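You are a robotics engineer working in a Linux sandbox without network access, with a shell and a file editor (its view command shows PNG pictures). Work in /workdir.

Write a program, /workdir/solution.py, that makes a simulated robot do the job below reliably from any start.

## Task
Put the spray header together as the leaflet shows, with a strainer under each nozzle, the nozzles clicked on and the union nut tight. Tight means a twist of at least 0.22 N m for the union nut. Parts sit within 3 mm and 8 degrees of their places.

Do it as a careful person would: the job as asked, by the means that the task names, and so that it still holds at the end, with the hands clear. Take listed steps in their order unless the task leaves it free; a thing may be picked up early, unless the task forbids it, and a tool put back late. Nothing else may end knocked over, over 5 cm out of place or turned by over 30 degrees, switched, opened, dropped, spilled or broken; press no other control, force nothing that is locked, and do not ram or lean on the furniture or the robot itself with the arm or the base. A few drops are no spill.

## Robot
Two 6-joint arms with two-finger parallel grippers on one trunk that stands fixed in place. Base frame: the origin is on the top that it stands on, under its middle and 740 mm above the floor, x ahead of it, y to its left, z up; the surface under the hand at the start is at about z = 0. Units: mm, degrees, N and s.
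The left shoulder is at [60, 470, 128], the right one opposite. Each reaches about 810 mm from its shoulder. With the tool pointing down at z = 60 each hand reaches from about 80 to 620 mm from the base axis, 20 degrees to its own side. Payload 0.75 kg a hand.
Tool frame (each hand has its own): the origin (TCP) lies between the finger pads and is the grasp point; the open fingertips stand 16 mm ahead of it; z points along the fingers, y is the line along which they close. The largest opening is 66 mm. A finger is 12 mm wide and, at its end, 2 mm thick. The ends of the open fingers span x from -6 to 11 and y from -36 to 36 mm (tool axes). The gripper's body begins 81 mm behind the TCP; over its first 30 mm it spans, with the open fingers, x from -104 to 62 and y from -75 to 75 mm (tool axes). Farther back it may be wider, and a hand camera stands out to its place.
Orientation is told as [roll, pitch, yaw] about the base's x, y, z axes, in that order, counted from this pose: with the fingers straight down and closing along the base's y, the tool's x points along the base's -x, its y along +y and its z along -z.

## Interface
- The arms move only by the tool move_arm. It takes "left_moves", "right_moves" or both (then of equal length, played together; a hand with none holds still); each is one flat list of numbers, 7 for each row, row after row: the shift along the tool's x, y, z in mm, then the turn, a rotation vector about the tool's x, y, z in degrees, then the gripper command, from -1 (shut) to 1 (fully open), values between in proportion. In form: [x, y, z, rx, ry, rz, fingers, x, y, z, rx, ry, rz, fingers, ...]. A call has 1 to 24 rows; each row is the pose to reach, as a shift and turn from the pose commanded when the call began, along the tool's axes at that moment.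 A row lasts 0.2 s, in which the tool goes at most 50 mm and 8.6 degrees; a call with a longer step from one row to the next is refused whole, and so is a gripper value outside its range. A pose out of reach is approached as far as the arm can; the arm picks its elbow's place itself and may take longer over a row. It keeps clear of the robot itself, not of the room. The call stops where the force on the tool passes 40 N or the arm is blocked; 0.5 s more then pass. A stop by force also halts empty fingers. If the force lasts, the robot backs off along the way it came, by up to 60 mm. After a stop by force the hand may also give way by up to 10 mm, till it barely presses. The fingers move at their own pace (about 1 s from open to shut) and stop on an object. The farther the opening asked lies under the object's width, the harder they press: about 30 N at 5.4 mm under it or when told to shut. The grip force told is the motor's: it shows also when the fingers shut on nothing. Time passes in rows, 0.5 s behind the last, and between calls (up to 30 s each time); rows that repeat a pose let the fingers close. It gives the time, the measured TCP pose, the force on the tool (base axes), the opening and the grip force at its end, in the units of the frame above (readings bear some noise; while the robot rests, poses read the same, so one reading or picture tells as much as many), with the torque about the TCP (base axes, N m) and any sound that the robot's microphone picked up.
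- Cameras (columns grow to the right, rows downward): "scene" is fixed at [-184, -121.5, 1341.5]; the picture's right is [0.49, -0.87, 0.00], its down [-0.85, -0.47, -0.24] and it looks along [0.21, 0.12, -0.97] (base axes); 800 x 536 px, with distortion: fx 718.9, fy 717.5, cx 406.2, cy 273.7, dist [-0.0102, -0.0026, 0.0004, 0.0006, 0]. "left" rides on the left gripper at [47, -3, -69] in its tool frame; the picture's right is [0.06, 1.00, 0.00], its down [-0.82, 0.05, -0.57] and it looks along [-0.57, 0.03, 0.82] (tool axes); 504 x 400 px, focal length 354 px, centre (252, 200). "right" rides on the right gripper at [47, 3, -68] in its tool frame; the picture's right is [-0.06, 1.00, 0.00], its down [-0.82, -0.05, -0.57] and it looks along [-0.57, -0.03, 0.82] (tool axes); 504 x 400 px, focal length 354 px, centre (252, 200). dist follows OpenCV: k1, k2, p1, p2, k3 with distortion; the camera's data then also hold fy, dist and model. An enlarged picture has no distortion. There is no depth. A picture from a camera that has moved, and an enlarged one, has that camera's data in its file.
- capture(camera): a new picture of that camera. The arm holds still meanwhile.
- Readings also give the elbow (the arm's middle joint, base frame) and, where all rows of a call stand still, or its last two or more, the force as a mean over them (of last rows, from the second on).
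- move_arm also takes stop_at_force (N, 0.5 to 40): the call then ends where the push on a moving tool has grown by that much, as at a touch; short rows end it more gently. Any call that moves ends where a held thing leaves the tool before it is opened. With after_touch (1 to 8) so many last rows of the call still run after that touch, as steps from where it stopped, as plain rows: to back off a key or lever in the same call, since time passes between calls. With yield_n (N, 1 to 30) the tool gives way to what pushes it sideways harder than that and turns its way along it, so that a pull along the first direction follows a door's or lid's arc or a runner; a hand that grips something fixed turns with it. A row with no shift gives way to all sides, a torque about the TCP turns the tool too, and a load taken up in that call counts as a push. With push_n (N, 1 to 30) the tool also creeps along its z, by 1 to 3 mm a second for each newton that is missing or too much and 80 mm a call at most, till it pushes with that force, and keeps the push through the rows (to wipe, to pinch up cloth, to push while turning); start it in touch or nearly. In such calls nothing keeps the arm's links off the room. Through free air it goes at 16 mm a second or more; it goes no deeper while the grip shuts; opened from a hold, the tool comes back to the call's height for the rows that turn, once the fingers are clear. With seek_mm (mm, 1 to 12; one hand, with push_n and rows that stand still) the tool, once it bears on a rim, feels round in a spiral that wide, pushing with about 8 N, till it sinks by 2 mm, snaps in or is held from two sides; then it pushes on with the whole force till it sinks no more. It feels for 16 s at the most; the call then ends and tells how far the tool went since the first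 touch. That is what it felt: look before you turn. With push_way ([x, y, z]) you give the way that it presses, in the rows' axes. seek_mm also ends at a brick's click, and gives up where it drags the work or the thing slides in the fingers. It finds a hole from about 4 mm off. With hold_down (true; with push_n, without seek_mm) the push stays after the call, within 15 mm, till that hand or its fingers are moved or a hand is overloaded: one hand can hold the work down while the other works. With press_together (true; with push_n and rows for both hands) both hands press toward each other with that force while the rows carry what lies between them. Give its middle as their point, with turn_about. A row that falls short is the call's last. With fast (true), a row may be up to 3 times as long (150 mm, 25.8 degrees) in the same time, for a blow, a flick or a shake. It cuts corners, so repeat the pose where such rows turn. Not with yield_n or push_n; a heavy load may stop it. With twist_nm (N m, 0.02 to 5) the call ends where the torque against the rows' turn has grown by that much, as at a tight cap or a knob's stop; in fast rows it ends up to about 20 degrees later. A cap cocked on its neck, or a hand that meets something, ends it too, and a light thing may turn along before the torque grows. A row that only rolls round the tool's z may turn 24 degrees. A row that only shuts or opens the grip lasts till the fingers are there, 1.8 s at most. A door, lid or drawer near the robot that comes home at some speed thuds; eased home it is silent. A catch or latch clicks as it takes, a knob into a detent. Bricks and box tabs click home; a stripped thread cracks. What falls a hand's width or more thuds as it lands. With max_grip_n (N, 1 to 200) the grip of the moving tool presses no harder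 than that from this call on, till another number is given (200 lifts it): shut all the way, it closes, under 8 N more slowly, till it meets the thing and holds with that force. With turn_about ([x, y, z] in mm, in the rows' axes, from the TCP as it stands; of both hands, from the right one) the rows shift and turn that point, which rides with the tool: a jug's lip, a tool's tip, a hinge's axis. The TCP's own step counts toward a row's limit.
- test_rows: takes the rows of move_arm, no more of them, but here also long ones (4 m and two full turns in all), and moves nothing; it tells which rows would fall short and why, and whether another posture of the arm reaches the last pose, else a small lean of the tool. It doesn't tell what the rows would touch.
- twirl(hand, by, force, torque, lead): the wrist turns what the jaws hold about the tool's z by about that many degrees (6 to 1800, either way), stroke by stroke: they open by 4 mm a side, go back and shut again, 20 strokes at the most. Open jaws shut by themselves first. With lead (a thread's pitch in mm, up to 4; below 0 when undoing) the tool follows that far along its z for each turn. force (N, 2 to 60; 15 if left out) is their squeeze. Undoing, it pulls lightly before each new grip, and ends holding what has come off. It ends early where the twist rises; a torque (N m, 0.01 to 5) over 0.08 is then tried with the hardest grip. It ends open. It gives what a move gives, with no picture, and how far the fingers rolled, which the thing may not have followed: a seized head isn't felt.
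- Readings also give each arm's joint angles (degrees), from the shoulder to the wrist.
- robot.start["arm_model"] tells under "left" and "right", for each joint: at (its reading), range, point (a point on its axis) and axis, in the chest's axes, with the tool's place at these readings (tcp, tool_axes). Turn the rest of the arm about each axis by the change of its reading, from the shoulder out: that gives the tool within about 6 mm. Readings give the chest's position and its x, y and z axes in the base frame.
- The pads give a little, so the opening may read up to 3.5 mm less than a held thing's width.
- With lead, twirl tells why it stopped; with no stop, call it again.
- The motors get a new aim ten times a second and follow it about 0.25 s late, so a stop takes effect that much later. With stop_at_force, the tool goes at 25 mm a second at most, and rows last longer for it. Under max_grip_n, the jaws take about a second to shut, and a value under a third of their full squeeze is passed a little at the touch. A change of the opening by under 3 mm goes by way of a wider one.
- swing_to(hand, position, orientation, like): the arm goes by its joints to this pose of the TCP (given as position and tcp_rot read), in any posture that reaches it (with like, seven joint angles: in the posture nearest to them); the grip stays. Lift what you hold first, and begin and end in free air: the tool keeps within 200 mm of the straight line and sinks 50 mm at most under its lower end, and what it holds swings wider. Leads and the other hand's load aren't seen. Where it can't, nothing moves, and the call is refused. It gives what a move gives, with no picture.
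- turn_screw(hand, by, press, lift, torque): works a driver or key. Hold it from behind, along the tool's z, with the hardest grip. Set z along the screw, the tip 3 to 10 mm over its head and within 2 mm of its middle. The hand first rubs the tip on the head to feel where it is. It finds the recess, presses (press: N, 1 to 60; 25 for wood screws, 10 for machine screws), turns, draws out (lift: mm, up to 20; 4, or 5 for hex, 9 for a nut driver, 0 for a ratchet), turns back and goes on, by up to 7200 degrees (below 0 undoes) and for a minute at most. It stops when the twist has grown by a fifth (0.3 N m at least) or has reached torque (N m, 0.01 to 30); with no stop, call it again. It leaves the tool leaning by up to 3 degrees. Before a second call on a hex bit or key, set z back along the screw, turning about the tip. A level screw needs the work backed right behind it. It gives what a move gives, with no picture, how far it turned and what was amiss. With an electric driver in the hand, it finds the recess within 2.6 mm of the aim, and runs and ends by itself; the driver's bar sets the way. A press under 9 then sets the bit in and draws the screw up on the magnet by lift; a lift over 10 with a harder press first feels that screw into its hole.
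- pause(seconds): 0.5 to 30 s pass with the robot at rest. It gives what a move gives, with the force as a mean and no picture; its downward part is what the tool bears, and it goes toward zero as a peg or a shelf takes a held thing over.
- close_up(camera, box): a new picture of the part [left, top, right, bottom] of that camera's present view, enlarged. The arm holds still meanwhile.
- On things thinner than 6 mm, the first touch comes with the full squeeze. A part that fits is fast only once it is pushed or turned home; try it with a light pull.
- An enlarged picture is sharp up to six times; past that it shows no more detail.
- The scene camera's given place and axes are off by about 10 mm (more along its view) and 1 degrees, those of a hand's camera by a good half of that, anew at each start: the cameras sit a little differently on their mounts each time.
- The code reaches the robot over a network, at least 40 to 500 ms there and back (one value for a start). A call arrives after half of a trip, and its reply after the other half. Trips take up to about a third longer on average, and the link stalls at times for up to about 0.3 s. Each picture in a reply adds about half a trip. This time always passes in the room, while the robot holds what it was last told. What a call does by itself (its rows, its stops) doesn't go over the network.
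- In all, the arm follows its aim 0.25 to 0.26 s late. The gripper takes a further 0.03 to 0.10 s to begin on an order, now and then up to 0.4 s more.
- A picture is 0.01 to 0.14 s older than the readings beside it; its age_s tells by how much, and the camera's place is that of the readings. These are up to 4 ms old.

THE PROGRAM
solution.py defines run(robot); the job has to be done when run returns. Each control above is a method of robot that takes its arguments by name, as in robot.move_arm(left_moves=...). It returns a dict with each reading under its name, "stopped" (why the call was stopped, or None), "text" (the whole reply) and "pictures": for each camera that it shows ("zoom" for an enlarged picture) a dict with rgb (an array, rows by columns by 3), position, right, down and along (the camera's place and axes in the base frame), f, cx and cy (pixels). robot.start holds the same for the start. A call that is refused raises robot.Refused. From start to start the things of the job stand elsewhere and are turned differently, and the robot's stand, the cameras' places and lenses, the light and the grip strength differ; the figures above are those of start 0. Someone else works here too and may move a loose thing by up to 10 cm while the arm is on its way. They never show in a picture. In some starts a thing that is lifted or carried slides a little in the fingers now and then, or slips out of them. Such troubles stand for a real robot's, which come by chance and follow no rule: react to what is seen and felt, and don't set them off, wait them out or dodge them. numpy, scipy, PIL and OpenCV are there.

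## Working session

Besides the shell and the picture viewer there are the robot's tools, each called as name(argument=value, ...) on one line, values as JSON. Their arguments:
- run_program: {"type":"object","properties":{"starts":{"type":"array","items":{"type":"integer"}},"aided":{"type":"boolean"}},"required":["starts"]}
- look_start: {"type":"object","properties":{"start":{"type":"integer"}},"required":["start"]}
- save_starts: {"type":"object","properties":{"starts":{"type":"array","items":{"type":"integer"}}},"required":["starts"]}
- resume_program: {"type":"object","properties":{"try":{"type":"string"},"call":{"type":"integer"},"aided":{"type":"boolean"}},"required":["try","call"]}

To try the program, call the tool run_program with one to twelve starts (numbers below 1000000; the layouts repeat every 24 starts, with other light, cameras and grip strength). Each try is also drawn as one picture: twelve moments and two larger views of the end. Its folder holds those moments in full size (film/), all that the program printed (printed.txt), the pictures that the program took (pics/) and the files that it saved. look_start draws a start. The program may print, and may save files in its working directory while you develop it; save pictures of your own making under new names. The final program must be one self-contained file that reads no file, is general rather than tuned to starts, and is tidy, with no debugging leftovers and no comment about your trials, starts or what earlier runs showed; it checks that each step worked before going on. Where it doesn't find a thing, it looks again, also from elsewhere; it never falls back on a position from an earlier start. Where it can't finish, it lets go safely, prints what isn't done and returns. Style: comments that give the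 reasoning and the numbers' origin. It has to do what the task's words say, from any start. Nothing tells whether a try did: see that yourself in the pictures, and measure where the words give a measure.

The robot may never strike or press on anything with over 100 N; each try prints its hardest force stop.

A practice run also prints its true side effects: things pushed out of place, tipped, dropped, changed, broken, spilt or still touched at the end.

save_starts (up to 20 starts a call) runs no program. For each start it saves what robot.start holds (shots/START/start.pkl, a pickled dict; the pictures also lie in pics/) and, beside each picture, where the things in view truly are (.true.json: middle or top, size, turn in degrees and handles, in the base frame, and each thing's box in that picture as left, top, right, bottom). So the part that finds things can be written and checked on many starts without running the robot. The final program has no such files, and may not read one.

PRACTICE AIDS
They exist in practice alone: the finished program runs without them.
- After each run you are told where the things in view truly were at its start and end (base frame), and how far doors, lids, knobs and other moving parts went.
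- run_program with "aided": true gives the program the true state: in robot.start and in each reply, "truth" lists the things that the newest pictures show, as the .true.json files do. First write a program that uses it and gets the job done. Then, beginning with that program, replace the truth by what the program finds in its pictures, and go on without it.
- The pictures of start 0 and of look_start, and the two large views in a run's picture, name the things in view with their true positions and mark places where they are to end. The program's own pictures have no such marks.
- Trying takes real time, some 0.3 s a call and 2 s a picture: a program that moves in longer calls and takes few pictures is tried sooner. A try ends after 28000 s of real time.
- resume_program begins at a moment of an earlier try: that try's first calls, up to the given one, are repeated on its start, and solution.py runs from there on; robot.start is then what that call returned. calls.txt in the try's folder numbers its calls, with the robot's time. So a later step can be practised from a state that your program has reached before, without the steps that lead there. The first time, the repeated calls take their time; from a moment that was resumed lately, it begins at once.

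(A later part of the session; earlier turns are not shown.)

```bash
cd /workdir; cat src/a_base.py
```

```text
import cv2
import numpy as np
from scipy.optimize import least_squares, lsq_linear
from scipy.spatial.transform import Rotation

UP = np.array([0.0, 0.0, 1.0])
DOWN = np.diag([-1.0, 1.0, -1.0])       # the tool's axes at roll = pitch = yaw = 0
JOINTS = [0, 1, 3, 4, 5, 6]             # the third of the seven readings is no real joint
TIP = np.array([3.5, -0.5, 16.0])       # middle between the fingers' ends, in tool axes


class Trouble(Exception):
    """A step did not go as it should."""


def unit(v):
    return v / np.linalg.norm(v, axis=-1, keepdims=True)


def flat(v):
    """The level part of a vector."""
    return np.array([v[0], v[1], 0.0])


def at(p, z):
    return np.array([p[0], p[1], z], float)


def span(a, b):
    """Distance on the table."""
    return float(np.hypot(a[0] - b[0], a[1] - b[1]))


def lifted(pose, height):
    return pose + np.r_[0, 0, height, 0, 0, 0]


def heading(angle):
    return np.array([np.cos(np.radians(angle)), np.sin(np.radians(angle)), 0.0])


def turn(v):
    """Rotation matrix of a rotation vector in degrees."""
    return cv2.Rodrigues(np.radians(np.asarray(v, float)))[0]


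def rotvec(R):
    return Rotation.from_matrix(R).as_rotvec(degrees=True)


def axes(angles):
    """The tool's axes at [roll, pitch, yaw]; roll and pitch ride with the yaw."""
    return Rotation.from_euler("xyz", angles, degrees=True).as_matrix() @ DOWN


def picture_axes(picture):
    return Rotation.from_matrix(np.c_[picture["right"], picture["down"], picture["along"]]).as_matrix()


class Arm:
    """One arm. A pose is six numbers: the true place of TIP, then roll, pitch and yaw."""

    def __init__(self, robot, hand):
        start = robot.start
        model = start["arm_model"][hand]
        chest = np.array(start["chest position"])
        self.robot, self.hand = robot, hand
        self.side = 1 if hand == "left" else -1
        self.zero = np.array(model["at"])[JOINTS]
        self.limits = np.array(model["range"])[JOINTS]
        self.pivots = np.array(model["point"])[JOINTS] + chest
        self.spindles = unit(np.array(model["axis"])[JOINTS])
        self.skews = np.array([np.cross(np.eye(3), a) for a in self.spindles])
        self.tcp = np.array(model["tcp"]) + chest
        self.tool = Rotation.from_matrix(np.array(model["tool_axes"]).T).as_matrix()
        self.shoulder = self.pivots[1]
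        self.errors = np.zeros(24)      # see ERROR_SPREAD
        self.opening = 66.0
        self.grip = None                # how it holds a part, if it holds one
        self.snapped = False            # whether a snap has been heard since this was cleared
        self.berth = 4.0                # mm that it stays off the limit round its own base
        self.q = self.zero
        self.take(start)
        self.pull = np.zeros(6)
        picture = start["pictures"][hand]
        p, R = self.chain(self.q)[:2]
        self.mount = R.T @ (picture["position"] - p), R.T @ picture_axes(picture)

    # Kinematics

    def chain(self, q):
        """TCP, tool axes and each joint's line for joint angles q (one set or many)."""
        a = np.radians(q - self.zero)[..., None, None]
        steps = np.eye(3) + np.sin(a) * self.skews + (1 - np.cos(a)) * (self.skews @ self.skews)
        R, t, lines = np.eye(3), np.zeros(3), []
        for i, pivot in enumerate(self.pivots):
            point = R @ pivot + t
            lines.append((point, R @ self.spindles[i]))
            R = R @ steps[..., i, :, :]
            t = point - R @ pivot
        return R @ self.tcp + t, R @ self.tool, lines

    def real(self, q, errors=None):
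        """The angles that the links truly stand at when the motors read q."""
        e = self.errors if errors is None else errors
        return q + e[:6] + e[6:12] * np.sin(np.radians(q)) + e[12:18] * np.cos(np.radians(q))

    def frame(self, q, true=True):
        """Place, axes and Jacobian (per degree): of the true TIP, or of the TCP as it is read."""
        p, R, lines = self.chain(self.real(q) if true else q)
        if true:
            p = p + R @ TIP
        points, spindles = np.array(lines).transpose(1, 0, 2)
        return p, R, np.vstack([np.radians(np.cross(spindles, p - points)).T, spindles.T])

    def solve(self, p, R, q, true=True):
        """Joint readings for a pose, by Newton's method from q; None out of reach."""
        for _ in range(30):
            p1, R1, J = self.frame(q, true)
            step = np.linalg.solve(J, np.r_[p - p1, rotvec(R @ R1.T)])
            q = q + step * min(1, 20 / max(abs(step).max(), 1e-9))
            if abs(step).max() < 0.01:
                return q
        return None

    def camera(self, q, errors=None):
        """True place and axes of the hand's camera."""
        e = self.errors if errors is None else errors
        p, R, _ = self.chain(self.real(q, e))
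        return p + R @ (self.mount[0] + e[18:21]), R @ self.mount[1] @ turn(e[21:24])

    def bearing(self, p):
        return np.degrees(np.arctan2(p[1] - self.shoulder[1], p[0] - self.shoulder[0]))

    def stretch(self, pose):
        """Distance from shoulder to wrist in a pose; upper arm and forearm add up to 606 mm."""
        return np.linalg.norm(pose[:3] - axes(pose[3:]) @ (TIP + [0, 0, 200]) - self.shoulder)

    def posture(self, pose):
        """Joint readings for a pose, with the elbow up; None out of reach."""
        base = -self.side * self.bearing(pose)
        return self.solve(pose[:3], axes(pose[3:]), np.array([base, 0, 90, 0, 90, base + self.side * pose[5]]))

    def reaches(self, pose, limit=594):
        """Whether a pose lies within the arm's length and 3 degrees inside its joints' ranges."""
        q = self.posture(pose) if self.stretch(pose) <= limit else None
        return q is not None and (q > self.limits[:, 0] + 3).all() and (q < self.limits[:, 1] - 3).all()

    def clears(self, poses):
        """Whether the robot's own check lets the hand through these poses close to its base, with some berth."""
        track = [self.posture(pose - np.r_[self.berth * heading(self.bearing(pose)), 0, 0, 0]) for pose in poses]
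        if any(q is None for q in track):
            return False
        commands = np.vstack([np.linspace(self.q + self.pull, track[0], 8, endpoint=False), track])
        return "short" not in self.robot.test_rows(**self.rows(commands))["text"]

    def pose(self):
        """The present pose. The yaw is counted through the wrist's roll, so it does not wrap."""
        p, R, _ = self.frame(self.q)
        angles = Rotation.from_matrix(R @ DOWN).as_euler("xyz", degrees=True)
        angles[2] += 360 * np.round((self.side * (self.q[5] - self.q[0]) - angles[2]) / 360)
        return np.r_[p, angles]

    def take(self, reply):
        """Keeps a reply's readings. The TCP is read more finely than the joints, so they come from it."""
        read = {key[len(self.hand) + 1:]: value for key, value in reply.items() if key.startswith(self.hand)}
        rough = np.array(read["joint angles"])[JOINTS]
        fine = self.solve(np.array(read["position"]), axes(read["tcp_rot"]), rough, true=False)
        self.q = rough if fine is None else fine
        self.width, self.reply = read["gripper_width"], reply
        self.snapped |= "snap" in reply.get("text", "")
        self.push, self.twist = read["wrist_force"][2], read["moment"][2]       # upward, and about the upright

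    # Motion

    def play(self, q):
        """Degrees by which each joint trails its command while it moves (friction over stiffness).

        The shoulder's share grows with the weight it bears, that is with the reach.
        """
        reach = span(self.chain(q)[0], self.shoulder)
        return np.array([0.13, 0.15 + 0.0013 * reach, 0.1 + 0.0008 * reach, 0.1, 0.35, 0.24])

    def lead(self, track):
        """Commands that take the joints along a track: each is kept ahead by its play."""
        pull, last = self.pull, self.q
        commands = [last + pull]
        for q in track:
            # A joint that has hardly anywhere to go is not pulled through all its play: it would jump.
            room = 4 * abs(q - last)
            pull = pull + np.clip(np.sign(q - last) * self.play(q) - pull, -room, room)
            last = q
            (p0, R0, _), (p1, R1, _) = self.chain(commands[-1]), self.chain(q + pull)
            if np.linalg.norm(p1 - p0) > 49 or np.linalg.norm(rotvec(R0.T @ R1)) > 8.4:     # a row's limits
                commands.append((commands[-1] + q + pull) / 2)
            commands.append(q + pull)
        return np.array(commands)

    def rows(self, commands):
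        """The arguments of a move from the first of these joint commands through the others."""
        p, R, _ = self.chain(commands)
        rows = np.c_[(p[1:] - p[0]) @ R[0], rotvec(R[0].T @ R[1:]), np.full(len(p) - 1, self.opening / 33 - 1)]
        return {self.hand + "_moves": rows.ravel().tolist()}

    def drive(self, track, opening=None, **options):
        """Follows a list of joint angles, with the jaws told to this opening."""
        if opening is not None:
            self.opening = opening
        commands = self.lead(track)
        for i in range(0, len(commands) - 1, 21):       # 21 rows stay under half a turn
            before, batch = self.q, commands[i:i + 22]
            self.take(self.robot.move_arm(**self.rows(batch), **options))
            play, pull = self.play(self.q), batch[-1] - self.q
            # A joint that has followed its pull stands near the edge of its play. Each stop scatters by half a
            # millimetre, so the sum is only drawn part of the way toward that.
            followed = (self.q - before) * np.sign(pull) > 0.1
            limit = play * (1 + 0.3 * followed)
            self.pull = np.clip(pull + 0.4 * followed * (np.sign(pull) * play - pull), -limit, limit)
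            if self.reply["stopped"]:
                self.pull = np.zeros(6)
                raise Trouble(f"the {self.hand} hand was stopped: {self.reply['stopped']}")
            if "robot's body" in self.reply["text"]:
                # The base bulges, so that from here even straight up may be refused; outward is not.
                self.berth += 3
                self.send([[*(15 * heading(self.bearing(self.pose())) @ axes(self.pose()[3:])), 0, 0, 0]])
                raise Trouble(f"the {self.hand} hand came too close to the robot")
            if self.grip and self.width < self.grip.kind.width - 5:
                raise Trouble(f"the {self.grip.kind.name} is no longer in the {self.hand} hand")

    def track(self, poses, speed=36.0):
        """Joint angles along straight lines through the poses, `speed` mm a row, easing into the last."""
        here, q, track = self.pose(), self.q, []
        for k, pose in enumerate(poses):
            way = np.asarray(pose, float) - here
            if k < len(poses) - 1 and abs(way).max() < 1:
                continue
            count = max(1, int(np.ceil(max(np.linalg.norm(way[:3]) / speed, np.linalg.norm(way[3:]) / 7))))
            shares = list(np.arange(1, count + 1) / count)
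            if k == len(poses) - 1 and np.linalg.norm(way[:3]) > 14 * count:
                shares[-1:] = [1 - 0.3 / count, 1, 1]
            for share in shares:
                step = here + share * way
                q = self.solve(step[:3], axes(step[3:]), q)
                if q is None or (q < self.limits[:, 0]).any() or (q > self.limits[:, 1]).any():
                    raise Trouble(f"the {self.hand} hand cannot reach {np.round(step)}")
                track.append(q)
            here = here + way
        return track

    def move(self, *poses, speed=36.0, **options):
        self.drive(self.track(poses, speed), **options)

    def sink(self, pose):
        """One short step down to a pose, in which shoulder, elbow and wrist do not turn back.

        A joint that turns back has to cross its play, which costs a millimetre or two. So a joint that
        is ahead waits, and the others make up for it; the height and the tilt matter least.
        """
        p, R, J = self.frame(self.q)
        way = np.sign(np.linalg.solve(J, -np.r_[UP, 0, 0, 0])) * [0, 1, 1, 0, 1, 0]
        weights = np.array([1, 1, 0.3, 0.5, 0.5, 0.3])
        miss = np.r_[pose[:3] - p, rotvec(axes(pose[3:]) @ R.T)]
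        step = lsq_linear(J * weights[:, None], miss * weights, (np.where(way > 0, 0, -99), np.where(way < 0, 0, 99))).x
        self.drive([self.q + step * share for share in (0.33, 0.66, 1)])

    def descend(self, pose):
        """Comes down to a pose in ever shorter steps, each of which mends what the last one missed."""
        for _ in range(14):
            height = self.pose()[2] - pose[2]
            if height < 1.2:
                break
            left = height - max(3.0, 0.4 * height)
            stage = lifted(pose, left if left > 1.5 else 0)
            (self.move if height > 28 else self.sink)(stage)

    def settle(self, pose):
        """Comes down to a pose with open fingers, and mends a miss of over 2 mm to the side."""
        self.descend(pose)
        for _ in range(3):
            if span(self.pose(), pose) > 2:
                self.move(pose)

    def press(self, home, force, step, enough=-7):
        """Steps down toward a pose, till something pushes back this hard, a snap is heard or the hand is low enough.

        Says how high above that pose it then stands. The soft joints add some 2.5 N a mm.
        """
        free = self.push
        for _ in range(20):
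            height = self.pose()[2] - home[2]
            if self.push - free > force or self.snapped or height < enough:
                break
            self.sink(lifted(home, height - step(height)))
        return self.pose()[2] - home[2]

    def send(self, rows, **options):
        """Plays rows as they are, and gives the reason if they were stopped."""
        rows = [[*row, self.opening / 33 - 1] for row in rows]
        self.take(self.robot.move_arm(**{self.hand + "_moves": np.ravel(rows).tolist()}, **options))
        if self.reply["stopped"]:
            self.pull = np.zeros(6)     # a stop sets the command to where the arm is
        return self.reply["stopped"]

    def seek(self):
        """Feels round for the hole that the held part has just missed."""
        self.send([[0] * 6], push_n=5, seek_mm=3, push_way=(-axes(self.pose()[3:])[2]).tolist())

    def roll(self, angle, lead=0.0, **options):
        """Turns the wrist alone, going down by `lead` mm a turn; says whether a rising twist stopped it."""
        for part in np.diff(np.linspace(0, angle, int(abs(angle) // 151) + 2)):
            turns = np.linspace(0, part, int(abs(part) // 24) + 2)[1:]      # a row may roll 24 degrees
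            stopped = self.send([[0, 0, lead * a / 360, 0, 0, a] for a in turns], **options)
            if stopped and "torque" not in stopped:
                raise Trouble(f"the {self.hand} hand was stopped: {stopped}")
            if stopped:
                return True
        return False

    def jaws(self, opening, **options):
        self.drive([self.q], opening, **options)

    def look(self, box=None):
        """A picture from the hand's camera, or an enlarged part of it."""
        if box is None:
            picture = self.robot.capture(camera=self.hand)["pictures"][self.hand]
        else:
            picture = self.robot.close_up(camera=self.hand, box=box)["pictures"]["zoom"]
        view = View(self, picture)
        self.pull, self.q = self.pull + self.q - view.q, view.q      # the joints creep on after a move
        return view
```

```bash
cd /workdir; sed -n 1,420p src/g_job.py
```

```text
# Doing it

class Job(Planner):

    def __init__(self, arms, header):
        super().__init__(arms, header)
        self.relayed = self.begun = False
        self.draws = 0

    def clear_for(self, arm):
        withdraw(self.arms[arm is self.arms[0]])

    def pick(self, arm, grip, pose, part):
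        kind = part.kind
        self.clear_for(arm)
        travel(arm, backed(pose, grip), opening=opening_for(kind))
        foot, sure = examine(arm.look(), kind, part.foot, 13)
        note("pick", kind.name, arm.hand, grip.slant, pose, sure, foot - part.foot)
        if sure < 0.5:
            raise Trouble(f"the {kind.name} is not at {np.round(part.foot[:2])}")
        pose = grip.pose(foot, part.axis, pose[5])
        arm.settle(pose)
        arm.jaws(0, max_grip_n=200)
        note("  grip", arm.width, (arm.pose() - pose)[:5])
        if not -4 < arm.width - kind.width < 2:        # the pads give, so it reads up to 3.5 mm less
            raise Trouble(f"the {kind.name} was not gripped")
        pose = arm.pose()
        grip.foot = (foot - pose[:3]) @ axes(pose[3:]) * [1, 0, 1]
        arm.grip = grip
        self.parts.remove(part)

    def release(self, arm):
        """Opens the jaws, lifts the hand straight off the part and looks at it."""
        grip, arm.grip, here = arm.grip, None, arm.pose()
        look = backed(here, grip)
        arm.jaws(opening_for(grip.kind))
        arm.move(lifted(here, 0.7 * (look[2] - here[2])), look)
        return arm.look()

    def put(self, arm, k=None):
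        """Sets the held part down on a bare spot of the table."""
        grip = arm.grip
        for part, pose in self.spots(arm, grip, k):
            middle = at(part.middle(), 0)
            # The spot is looked at past the side of the held part, from the side where the arm stands.
            aside = 90 * heading(pose[5] + 90) * np.sign(heading(pose[5] + 90) @ (arm.shoulder - middle))
            travel(arm, climb(arm, aim(arm, middle + aside, 230, [0, 0, pose[5]], 14))[1])
            view = arm.look()
            note("put", middle, pose, bare(view, middle, grip.kind.shape.radius + 14))
            if bare(view, middle, grip.kind.shape.radius + 14):
                break
            self.taken.append(middle)
        else:
            raise Trouble(f"there is no room to put the {grip.kind.name} down")
        grip.measure(view)
        pose = grip.pose(part.foot, part.axis, pose[5])
        travel(arm, lifted(pose, 30))
        arm.descend(lifted(pose, 4))
        height = arm.press(pose, 4, lambda height: 2)
        if height > 6:
            self.taken.append(middle)
            raise Trouble(f"the {grip.kind.name} met something on its way down")
        view = self.release(arm)
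        part.foot, sure = examine(view, grip.kind, part.foot, 6)
        note("  stands", height, sure, part.foot, true(near=part.foot))
        if sure < 0.5:
            raise Trouble(f"the {grip.kind.name} did not stay where it was put")
        self.parts.append(part)

    def take_aim(self, arm, k, attempt):
        """Looks at mouth k and at the held part; the pose that brings that home, or None if the mouth is not seen."""
        grip = arm.grip
        stance = self.stance_at(arm, grip, k, attempt)
        if stance is None:
            return None
        travel(arm, waiting(stance[0], grip, attempt))
        view = arm.look()
        mouth, sure = self.sight(view, k, 8)
        note("fit", k, attempt, stance[0], sure, flat(mouth - mouths(self.header)[k]))
        if sure < 0.5:
            return None
        grip.measure(view)
        return grip.pose(at(mouth, grip.kind.seat), UP, stance[0][5])

    def enter(self, arm, home, attempt):
        """Lowers the held part into its place; says whether it got there. If not, it is lifted off again."""
        grip, kind = arm.grip, arm.grip.kind
        depth = kind.meets - kind.seat
        arm.move(lifted(home, depth + 22))
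        arm.descend(lifted(home, depth + 4))
        note("  over", (arm.pose() - home)[:5], true(kind.name.split()[-1], home))
        # Heights may be 2 to 3 mm off. A nozzle is first only slid on: the port's rim stops it at 12, the bead at 6.
        nozzle = kind.shape is NOZZLE
        enough, entered = (9, 10) if nozzle else (-7, 2.5) if kind is TAIL else (1.5, min(depth - 4.5, 6))
        height = arm.press(home, 6, lambda h: 0.5 * h - 3 if 16 < h < depth - 4 else 3.5, enough)
        note("  seat", height, False, true(kind.name.split()[-1], home))
        if height > entered and (attempt > 1 or not nozzle):        # seeking might click a nozzle on askew
            arm.seek()
            height = arm.pose()[2] - home[2] - 1.5 * (not nozzle)
            note("  sought", height, arm.reply["stopped"], true(kind.name.split()[-1], home))
        if height < entered and nozzle and not arm.snapped:
            # A nozzle clicks on as askew as it is held. Let go for a moment, it drops level onto its bead.
            arm.grip = None
            arm.jaws(kind.width + 6)
            arm.jaws(0)
            arm.grip = grip
            arm.press(home, 22, lambda height: 3, -9)
            note("  seat", arm.pose()[2] - home[2], arm.snapped, true(kind.name.split()[-1], home))
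        if height < entered or arm.snapped:
            return True
        arm.move(lifted(arm.pose(), depth + 20 - height))
        return False

    def fit(self, arm, k):
        """Brings the held part home on mouth k, lets go and sees that it stays there."""
        kind, unseen, arm.snapped = arm.grip.kind, 0, False
        for attempt in range(5):
            home = self.take_aim(arm, k, attempt)
            unseen += home is None
            if unseen > 1:
                raise Trouble(f"the place for the {kind.name} is not where it was")
            if home is not None and self.enter(arm, home, attempt):
                break
        else:
            raise Trouble(f"the {kind.name} does not go into its place")
        if arm.snapped:
            arm.snapped = False
            self.fast.add(k)
        _, sure = self.sight(self.release(arm), k, 8, self.level[k] + 1)
        note("  fitted", sure, true(kind.name.split()[-1], mouths(self.header)[k]))
        if sure < 0.5:
            raise Trouble(f"the {kind.name} was not seen in its place")
        self.level[k] += 1

    def draw_tray(self, blocked):
        """Draws the tray 20 mm off the arm's base, by the nearest strainer that can be gripped."""
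        for part in sorted(self.parts, key=lambda part: span(part.foot, blocked.foot)):
            if part.kind is STRAINER and part.foot[2] > 2 and (takes := self.takes(part)):
                _, arm, grip, pose = takes[0]
                self.pick(arm, grip, pose, part)
                arm.move(arm.pose() + np.r_[20 * heading(arm.bearing(blocked.foot)), 0, 0, 0], speed=5)
                self.release(arm)
                break
        self.draws += 1
        self.survey()

    def bring(self, kind, k):
        """Takes one part a stage nearer to mouth k: onto it, or onto a spot from which that can be done."""
        # Mouths are served from the left, so the part nearest the left arm goes first; a part just set down goes on.
        parts = sorted((part for part in self.parts if part.kind is kind), key=lambda part: span(part.foot, self.arms[0].shoulder))
        part = self.parts[-1] if self.relayed else parts[0]
        self.relayed = False
        if kind is STRAINER and part.foot[2] > 2 and self.draws < 2 and not self.takes(part):
            return self.draw_tray(part)
        (arm, grip, pose), direct = self.route(part, k)
        self.pick(arm, grip, pose, part)
        if direct:
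            self.fit(arm, k)
        else:
            self.put(arm, k)
            self.relayed = True

    def click(self, k):
        """Presses a nozzle home with the shut fingers; its top then stands 6 mm lower than when it is loose."""
        tip = Kind("fingertips", None, Shape([(1, 0), (1, 1)]), None, None, 0, 63, 57)
        for slant in (0, -12, 12, -22, 22):
            for arm in sorted(self.arms, key=lambda arm: span(arm.shoulder, mouths(self.header)[k])):
                stance = self.stance(arm, Grip(tip, slant), at(mouths(self.header)[k], 57))
                if stance:
                    self.clear_for(arm)
                    home = stance[0]
                    look = backed(home, Grip(tip, slant))
                    travel(arm, look, opening=30)
                    foot, sure = self.sight(arm.look(), k, 8)
                    if sure < 0.5:
                        raise Trouble("a nozzle is not where it was")
                    home[:2] = foot[:2]
                    arm.move(lifted(home, 32), opening=0)
                    arm.descend(lifted(home, 10))
                    height = arm.press(home, 22, lambda height: 3)
                    snapped, arm.snapped = arm.snapped, False
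                    note("click", k, height, snapped)
                    arm.move(look)
                    if not snapped and height > 3:
                        raise Trouble("a nozzle does not click on")
                    self.fast.add(k)
                    return
        raise Trouble("a nozzle is out of reach")

    def tighten(self):
        """Runs the nut down in long strokes with a light grip, then pulls it tight in small steps."""
        inlet = mouths(self.header)[8]
        arm = min(self.arms, key=lambda arm: span(arm.shoulder, inlet))
        self.clear_for(arm)

        def around(z, yaw):     # the wrist rolls about the TCP; the nut's middle goes a third of the way from there to TIP
            return np.r_[at(inlet, z) + 0.67 * flat(axes([0, 0, yaw]) @ TIP), 0, 0, yaw]

        posts, hand = self.posts(inlet), hand_points(60)
        runs = [[]]
        for yaw in arm.bearing(inlet) + np.arange(150, -151, -10):
            if self.room(around(43, yaw), hand, posts) > 4:
                runs[-1].append(yaw)
            else:
                runs.append([])
        yaws = max(runs, key=len)
        if len(yaws) < 5:
            raise Trouble("there is no room to turn the nut")
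        for stroke in range(2200 // int(yaws[0] - yaws[-1] - 25)):      # some three turns of 2 mm bring it home
            # Each stroke may drag the header a little, so the nut is sighted anew from above.
            travel(arm, around(ALOFT, yaws[0]), opening=60)
            inlet, sure = self.sight(arm.look(), 8, 10)
            note("nut", arm.hand, yaws[0], yaws[-1], sure, inlet, true("header"))
            if sure < 0.5:
                raise Trouble("the nut is not where it was")
            self.header[:2] = inlet[:2]
            arm.settle(around(inlet[2] + NUT.grip, yaws[0]))
            arm.jaws(0, max_grip_n=15)
            if not -4 < arm.width - NUT.width < 3:
                raise Trouble("the nut was not gripped")
            snug = arm.roll(arm.pose()[5] - yaws[-1] - 25, 2, twist_nm=0.15)
            note("  stroke", yaws[0] - arm.pose()[5], arm.twist, arm.width, snug)
            tight = snug and self.pull_tight(arm, yaws[-1])
            arm.jaws(60, max_grip_n=200)
            arm.move(lifted(arm.pose(), 50), around(ALOFT, arm.pose()[5]))
            if tight:
                self.fast.add(8)
                return self.inspect()
        raise Trouble("the nut does not come tight")

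    def pull_tight(self, arm, last_yaw):
        """Turns the gripped nut on in small steps; says whether it came tight before the wrist ran out of room.

        The header begins to turn on the table at about 0.6 N m, so a twist that stays high counts as well.
        """
        arm.jaws(0, max_grip_n=200)
        twists = [0, 0, 0]
        while arm.pose()[5] > last_yaw:
            arm.roll(3 if len(twists) == 3 or twists[-1] > 0.15 else 8)
            note("  pull", arm.twist)
            twists.append(arm.twist)
            if twists[-1] > TIGHT or min(twists[-4:]) > 0.7 * TIGHT:
                return True
        return False

    def next_step(self):
        """The first step of the leaflet that is still open and can be done, as a function; None if there is none."""
        order = np.argsort(-mouths(self.header)[:, 1])
        for kind in KINDS:
            for k in order:
                stack, level = STACKS[k], self.level[k]
                if stack[level:level + 1] == [kind] and any(part.kind is kind for part in self.parts):
                    return lambda: self.bring(kind, k)
                if stack[-1] is kind and level == len(stack) and k not in self.fast:
                    return self.tighten if kind is NUT else lambda: self.click(k)
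        return None

    def free_hands(self):
        """Puts down what is held, opens the jaws and parks both arms."""
        for arm in self.arms:
            if arm.grip and arm.width > arm.grip.kind.width - 5:
                self.put(arm)
            arm.grip = None
            if arm.opening == 0:
                arm.jaws(min(max(arm.width + 15, 30), 66), max_grip_n=200)
        for arm in sorted(self.arms, key=lambda arm: arm.pose()[2]):
            withdraw(arm)

    def undone(self):
        """What is still open, in words."""
        todo = [f"{len(self.missing(kind))} x {kind.name} not fitted" for kind in KINDS if self.missing(kind)]
        loose = [stack[-1] for k, stack in enumerate(STACKS) if self.level[k] == len(stack) and k not in self.fast]
        return todo + [f"{kind.name} not {'tight' if kind is NUT else 'clicked on'}" for kind in loose]

    def work(self):
        """Works through the leaflet. After any trouble, and at the end, it takes stock with empty hands."""
        for _ in range(10):
            try:
                self.free_hands()
                if self.begun:
                    self.inspect()
                if not self.undone():
                    return
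                self.survey()
                self.begun = True
                mark(self)
                if not self.next_step():
                    return
                while step := self.next_step():
                    step()
                    mark(self)
            except Trouble as trouble:
                note("TROUBLE", trouble, [t for t in true() if t[2] > 10])
                print(f"Trouble: {trouble}.")


TIGHT = 0.5     # N m: twice what is asked, as the wrist's own friction is part of the reading
```

```bash
cd /workdir; cat src/b_view.py
```

```text
# Seeing

def sample(image, uv):
    """The image's values at the pixels uv (any shape); zero outside."""
    points = np.asarray(uv, np.float32).reshape(-1, 2)
    padded = np.zeros((len(points) // 512 * 512 + 512, 2), np.float32)
    padded[:len(points)] = points
    values = cv2.remap(image, padded.reshape(-1, 512, 2), None, cv2.INTER_LINEAR)
    return values.reshape(len(padded), -1)[:len(points)].reshape(np.shape(uv)[:-1] + image.shape[2:])


def edge_field(rgb):
    """Per pixel: edge strength times the cosine and sine of twice the edge's angle, and the strength.

    Doubling the angle makes it all one whether a rim shows light on dark or dark on light.
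    """
    g = cv2.GaussianBlur(np.log(rgb.astype(np.float32) + 20), (0, 0), 0.7)
    gx, gy = cv2.Scharr(g, cv2.CV_32F, 1, 0) / 32, cv2.Scharr(g, cv2.CV_32F, 0, 1) / 32
    return np.dstack([(gx * gx - gy * gy).mean(2), (2 * gx * gy).mean(2), (gx * gx + gy * gy).mean(2)])


SIZE = np.array([504, 400])     # of the hands' pictures
GRAIN = 0.012 ** 2      # edge strength that the cameras' grain alone reaches


def grid(half, step, first=(1, 0, 0), second=(0, 1, 0)):
    """Shifts on a square grid in the plane of two directions."""
    a = np.arange(-round(half / step), round(half / step) + 1) * step
    return (a[:, None, None] * np.array(first, float) + a[None, :, None] * np.array(second, float)).reshape(-1, 3)


def finger_outline(width, side, length=1.0):
    """A finger's silhouette from the hand's camera, in tool axes: outer edge, end, inner edge."""
    corners = np.array([[5 + 2.3 * length, 1.5 + 8.7 * length, -15 * length], [5, 1.5, 0], [5, 0, 0], [-5, 0, 0],
                        [-5 - 5.2 * length, 1.45 * length, -15 * length]])
    return TIP + (corners + [0, width / 2, 0]) * [1, side, 1]


class View:
    """A picture from a hand's camera, placed by the arm's calibration."""

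    def __init__(self, arm, picture):
        self.arm, self.width, self.grip = arm, arm.width, arm.grip
        self.rgb, self.f = picture["rgb"], picture["f"]
        self.mid = np.array([picture["cx"], picture["cy"]]) - 0.5
        R = picture_axes(picture) @ arm.mount[1].T
        self.q = arm.solve(picture["position"] - R @ arm.mount[0], R, arm.q, true=False)
        self.edges, self.tints = edge_field(self.rgb), None
        self.update()

    def update(self):
        """Takes over the arm's latest calibration, and masks out the fingers and what they hold."""
        self.eye, self.R = self.arm.camera(self.q)
        self.tip, self.tool, _ = self.arm.frame(self.q)
        self.free = np.ones(self.rgb.shape[:2], np.float32)
        for side in (-1, 1):
            corners = self.pixels(self.from_tool(finger_outline(self.width - 1.5, side, 3.5) + [0.7, 0, 0.7]))
            below = [[corners[-1, 0], 9999], [side * 9999, 9999], [side * 9999, corners[0, 1]]]
            cv2.fillPoly(self.free, [np.round(np.vstack([corners, below])).astype(np.int32)], 0)
        if self.grip:
            points, _ = self.grip.kind.shape.outline(self.tip + self.tool @ self.grip.foot, self.tool @ self.grip.axis(), self.eye)
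            cv2.fillConvexPoly(self.free, cv2.convexHull(self.pixels(points).astype(np.int32)), 0)
            self.free = cv2.erode(self.free, np.ones((7, 7)))

    def from_tool(self, points):
        return self.tip + (points - TIP) @ self.tool.T

    def pixels(self, points):
        v = (points - self.eye) @ self.R
        return self.mid + self.f * v[..., :2] / np.maximum(v[..., 2:], 1e-3)

    def ground(self, uv, z):
        """Where the rays of the pixels uv meet the height z."""
        uv = np.asarray(uv, float)
        rays = np.concatenate([(uv - self.mid) / self.f, np.ones(uv.shape[:-1] + (1,))], -1) @ self.R.T
        return self.eye + rays * (z - self.eye[2]) / np.minimum(rays[..., 2:], -1e-3)

    def shows(self, points):
        return sample(self.free, self.pixels(points)) > 0.99

    def zoom(self, points):
        """An enlarged picture of what lies round these points; the arm must still stand where it stood."""
        uv = self.pixels(points)
        middle = (uv.min(0) + uv.max(0)) / 2
        half = np.clip((np.ptp(uv, axis=0) / SIZE).max() * 0.6, 1 / 12, 1 / 2) * SIZE      # sharp up to six times
        middle = np.clip(middle, half, SIZE - half)
        return self.arm.look(np.ravel([middle - half, middle + half]).astype(int).tolist())

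    def match(self, outline, shifts, sharp=False):
        """How well the picture's edges run along an outline (points, tangents) at each shift: -1 to 1.

        With sharp, strong edges count more, which makes the peak narrow.
        """
        points, tangents = outline
        tx, ty = unit(self.pixels(points + 0.1 * tangents) - self.pixels(points)).T.astype(np.float32)
        e = sample(self.edges, self.pixels(points + shifts[:, None]))
        along = (e[..., 0] * (ty * ty - tx * tx) - e[..., 1] * 2 * tx * ty) / (e[..., 2] + GRAIN)
        return (along * e[..., 2] ** 0.25 if sharp else along).mean(1)

    def visible(self, outline):
        keep = self.shows(outline[0])
        return outline[0][keep], outline[1][keep]

    def locate(self, shape, foot, half, axis=UP, plane=((1, 0, 0), (0, 1, 0))):
        """Best place of a shape within `half` mm of foot: its foot, the match and the share in view."""
        coarse = max(0.3, 1.1 * np.linalg.norm(foot - self.eye) / self.f)      # about a pixel
        for size, step in ((half, coarse), (coarse * 1.5, coarse / 3), (coarse / 2, coarse / 10)):
            whole = shape.outline(foot, axis, self.eye)
            seen = self.visible(whole)
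            if len(seen[0]) < 12:
                return foot, 0.0, 0.0
            shifts = grid(size, step, *plane)
            shift = shifts[self.match(seen, shifts, sharp=size != half).argmax()]
            foot = foot + shift
        return foot, float(self.match(seen, shift[None])[0]), len(seen[0]) / len(whole[0])

    def refine(self, shape, place, x, spread):
        """Draws a shape's outline onto the nearest edges, to a fraction of a pixel.

        place(x) gives its foot and axis; x starts close by, and is expected within `spread` of zero.
        """
        for reach in (0.8, 0.5, 0.3):
            foot, axis = place(x)
            points, tangents = shape.outline(foot, axis, self.eye)
            uv = self.pixels(points)
            normals = unit(self.pixels(points + 0.1 * tangents) - uv)[:, ::-1] * [1, -1]
            steps = np.linspace(-1, 1, 61) * max(1.2, reach * self.f / np.linalg.norm(foot - self.eye))
            one, other = (sample(self.rgb.astype(np.float32), uv[:, None] + (steps[:, None] + gap) * normals[:, None])
                          for gap in (-0.8, 0.8))
            contrast = np.linalg.norm(one - other, axis=2)
            best = contrast.argmax(1)
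            weights = 0.5 * np.tanh(contrast.max(1) / 25) * (best % 60 > 0)

            def costs(x):
                new_foot, new_axis = place(x)
                moved = new_foot + (points - foot) @ turn(np.degrees(np.cross(new_axis, axis)))
                m = 2 * (((self.pixels(moved) - uv) * normals).sum(1) - steps[best])
                return np.r_[weights * np.sign(m) * np.sqrt(np.log1p(m * m)), x / spread]

            x = least_squares(costs, x, max_nfev=10).x
        return x


class Shape:
    """A turned part: outer and inner radius over the height, as lists of (radius, height).

    rims: the corners that show as edges. soft: a rounded one, which shows only against the background.
    """

    def __init__(self, outer, inner=((0, 0),), rims=None, soft=None):
        self.outer, self.inner, self.soft = np.array(outer, float), np.array(inner, float), soft
        self.radius, self.height = self.outer.max(0)
        self.rims = np.array(rims if rims else [rim for rim in (*outer, *inner) if rim[0]], float)

    def above(self, z):
        """What sticks out of a hole this deep."""
        outer = [(np.interp(z, *self.outer.T[::-1]), z), *self.outer[self.outer[:, 1] > z]]
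        return Shape(outer, self.inner, list(self.rims[self.rims[:, 1] > z]))

    def solid(self, points):
        r, z = np.hypot(points[..., 0], points[..., 1]), points[..., 2]
        outer, inner = (np.interp(z, *profile.T[::-1]) for profile in (self.outer, self.inner))
        return (z > self.outer[0, 1] + 0.2) & (z < self.height - 0.2) & (r < outer - 0.2) & (r > inner + 0.2 * np.sign(inner))

    def outline(self, foot, axis, eye):
        """Points and tangents of the rims and sides that are seen from the eye, about 1.3 mm apart."""
        rise = (eye - foot) @ axis
        toward = unit(eye - foot - rise * axis + 1e-6)
        frame = np.array([toward, np.cross(axis, toward), axis])
        eye = frame @ (eye - foot)
        points, tangents = [], []
        for r, z in self.rims:
            a = np.linspace(0, 2 * np.pi, int(8 + 4 * r), endpoint=False)
            if z == self.soft:
                a = a[eye[0] * np.cos(a) < r]
            points.append(np.c_[r * np.cos(a), r * np.sin(a), np.full(len(a), z)])
            tangents.append(np.c_[-np.sin(a), np.cos(a), 0 * a])
        for (r0, z0), (r1, z1) in zip(self.outer, self.outer[1:]):
            cosine = (r0 + (r1 - r0) * (eye[2] - z0) / max(z1 - z0, 1e-6)) / eye[0]
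            if z1 - z0 > 2.5 and z0 >= 0 and z1 <= self.rims[:, 1].max() and abs(cosine) < 0.9:
                count = int((z1 - z0) * min(0.7, 1.5 * eye[0] / np.linalg.norm(eye)))       # fewer when seen end on
                share = (np.arange(count)[:, None] + 0.5) / max(count, 1)
                for sine in np.sqrt(1 - cosine ** 2) * np.array([-1, 1]):
                    low, high = (np.array([r * cosine, r * sine, z]) for r, z in ((r0, z0), (r1, z1)))
                    points.append(low + share * (high - low))
                    tangents.append(unit(high - low) + 0 * share)
        points, tangents = np.vstack(points), np.vstack(tangents)
        steps = np.array([0.7, 1.4, 2.2, 3.2, 4.5, 6, 8, 11, 14, 18, 23, 29, 36])[:, None, None]
        seen = ~self.solid(points + steps * unit(eye - points)).any(0)
        return foot + points[seen] @ frame, tangents[seen] @ frame


def candidates(view, z, radii, mask=None, probe=0):
    """Places at height z where a view shows circles of these radii, and how clearly.

    With a mask, the share of it on a circle of radius `probe` counts too.
    """
    scale, reach = 1.5, 1.1 * (view.eye[2] - z)
    corners = view.ground(SIZE * [[0, 0], [0, 1], [1, 0], [1, 1]], z)[:, :2]
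    low, high = (np.clip(c, view.eye[:2] - reach, view.eye[:2] + reach) for c in (corners.min(0), corners.max(0)))
    xy = np.stack(np.meshgrid(*(np.arange(a, b + 1, 1 / scale) for a, b in zip(low, high))), -1)
    uv = view.pixels(np.dstack([xy, np.full(xy.shape[:2], float(z))])).astype(np.float32)
    e = edge_field(cv2.remap(view.rgb, uv, None, cv2.INTER_CUBIC, borderMode=cv2.BORDER_REPLICATE))
    size = int(scale * (max(radii) + 2))
    x, y = np.meshgrid(*[np.arange(-size, size + 1) / scale] * 2)

    def circles(radii):
        weights = sum(np.exp(-(np.hypot(x, y) - r) ** 2) for r in radii)
        return weights / weights.sum()

    score = sum(cv2.filter2D(e[..., i] / (e[..., 2] + GRAIN / 2), -1, circles(radii) * wave(2 * np.arctan2(y, x)))
                for i, wave in enumerate((np.cos, np.sin)))
    if mask is not None:
        score *= cv2.filter2D(cv2.remap(mask, uv, None, cv2.INTER_LINEAR), -1, circles([probe]))
    peaks = (score == cv2.dilate(score, np.ones((17, 17)))) & (score > 0.2)
    order = np.argsort(-score[peaks])[:30]
    return xy[peaks][order], score[peaks][order]


# The header's sizes, measured in enlarged pictures. Mouths are counted from their top face.
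PORT = Shape([(10, -12), (10, 0)], [(6.5, -1), (7.5, 0)], rims=[(6.5, -1), (7.5, 0), (9.7, 0)])
INLET = Shape([(16, -12), (16, 0)], [(8.5, -1), (9.5, 0)], rims=[(8.5, -1), (9.5, 0), (15.7, 0)])
EMPTY_PORT = 36, (6.8, 9.7)     # height and radii of the circles that it shows from above
MOUTHS = np.array([[a, b, 36] for a in (-118, -62, 62, 118) for b in (-42, 42)] + [[0, 0, 40]], float)


def mouths(header):
    """The eight ports and the inlet of a header that lies at (x, y, yaw)."""
    return MOUTHS @ turn([0, 0, header[2]]).T + at(header, 0)


def spot_header(view, guess=None, tops=(EMPTY_PORT,)):
    """The header's (x, y, yaw) in a view, and which port shows at which pixel; None if it is not there.

    The arm may still be off by degrees, so the pattern of ports may come out 8 % too large or small.
    """
    found, scores = (np.concatenate(part) for part in zip(*(candidates(view, z, radii) for z, radii in tops)))
    found, scores = found[scores > 0.33], scores[scores > 0.33]
    found, ports = found @ [1, 1j], MOUTHS[:8, :2] @ [1, 1j]
    a, b = np.triu_indices(len(found), 1)
    i, j = np.nonzero(~np.eye(8, dtype=bool))
    twists = (found[a] - found[b])[:, None] / (ports[i] - ports[j])
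    middles = found[a][:, None] - twists * ports[i]
    fits = abs(abs(twists) - 1) < 0.08
    if guess is not None:
        fits &= (abs(middles - complex(*guess[:2])) < 55) & (abs(np.angle(twists / np.exp(1j * np.radians(guess[2])))) < 0.25)
    if not fits.any():
        return None
    twists, middles = twists[fits], middles[fits]
    gaps = abs((middles[:, None] + twists[:, None] * ports)[..., None] - found)
    best = (np.maximum(1 - (gaps.min(2) / 8) ** 2, 0) * scores[gaps.argmin(2)]).sum(1).argmax()
    hits = {k: found[gaps[best, k].argmin()] for k in range(8) if gaps[best, k].min() < 7}
    if len(hits) < (6 if guess is None else 5):
        return None
    header = np.array([middles[best].real, middles[best].imag, np.degrees(np.angle(twists[best]))])
    return header, {k: view.pixels(np.array([p.real, p.imag, 36])) for k, p in hits.items()}


def spot_fingers(views):
    """The pixels of both fingers' ends. In the median of many views only the fingers stay sharp."""
    view = views[0]
    grey = cv2.GaussianBlur(np.log(np.median([v.rgb for v in views], 0).mean(2).astype(np.float32) + 20), (0, 0), 0.7)
    ends = []
    for side in (-1, 1):
        corners = view.pixels(view.from_tool(finger_outline(view.width, side, 0.8)))
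        share = np.linspace(0.1, 0.9, 12)[:, None]
        points = np.vstack([corners[k] + share * (corners[k + 1] - corners[k]) for k in (0, 2, 3)])
        outward = np.repeat(unit(np.diff(corners, axis=0))[[0, 2, 3], ::-1] * [-side, side], 12, 0)
        shift = np.zeros(2)
        for half, step, gap in ((60, 1.5, 2.5), (2, 0.1, 0.8)):
            shifts = shift + grid(half, step)[:, :2]
            uv = points + shifts[:, None]
            contrast = np.tanh(sample(grey, uv + gap * outward) - sample(grey, uv - gap * outward))
            shift = shifts[contrast.mean(1).argmax()]
        ends.append(corners[2:4].mean(0) + shift)
    return np.array(ends)


# How far each unknown of an arm may be off: the joints' zeros, a share that changes with the
# angle (sine, cosine), and the camera's place and turn on its mount. Degrees and mm.
ERROR_SPREAD = np.repeat([3.0, 0.5, 0.5, 5.0, 0.7], [6, 6, 6, 3, 3])


def fit_arms(arms, header, sightings, fingers):
    """Fits both arms' errors and the header's place to sightings (view, {mouth: pixel}) and finger ends."""
    tables = []
    for arm in arms:
        rows = [(view, k, uv) for view, seen in sightings if view.arm is arm for k, uv in seen.items()]
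        tables.append((np.array([v.q for v, _, _ in rows]), [k for _, k, _ in rows],
                       np.array([(uv - v.mid) / v.f for v, _, uv in rows])))

    def misses(x):
        """Distances in mm between the rays and the things they should meet."""
        out = []
        for arm, errors, (q, which, rays) in zip(arms, x[3:].reshape(2, -1) * ERROR_SPREAD, tables):
            if which:
                eye, R = arm.camera(q, errors)
                v = np.einsum("ni,nij->nj", mouths(x[:3])[which] - eye, R)
                out.append(v[:, :2] - rays * v[:, 2:])
            if arm in fingers:
                view, ends = fingers[arm]
                v = TIP + np.outer([-1, 1], [0, view.width / 2, 0]) - arm.mount[0] - errors[18:21]
                v = v @ arm.mount[1] @ turn(errors[21:24])
                out.append(5 * (v[:, :2] - (ends - view.mid) / view.f * v[:, 2:]))     # weighs as many views
        return np.concatenate(out).ravel()

    def costs(x, scale):
        m = misses(x) / scale
        return np.r_[np.sign(m) * np.sqrt(np.log1p(m * m)) * scale / 0.3, x[3:]]

    x = np.r_[header, *(arm.errors / ERROR_SPREAD for arm in arms)]
    for scale in (20, 3, 0.6):       # outliers count less and less
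        x = least_squares(costs, x, args=(scale,), max_nfev=8).x
    for arm, errors in zip(arms, x[3:].reshape(2, -1) * ERROR_SPREAD):
        arm.errors = errors
    for view, _ in sightings:
        view.update()
    return x[:3], misses(x)
```

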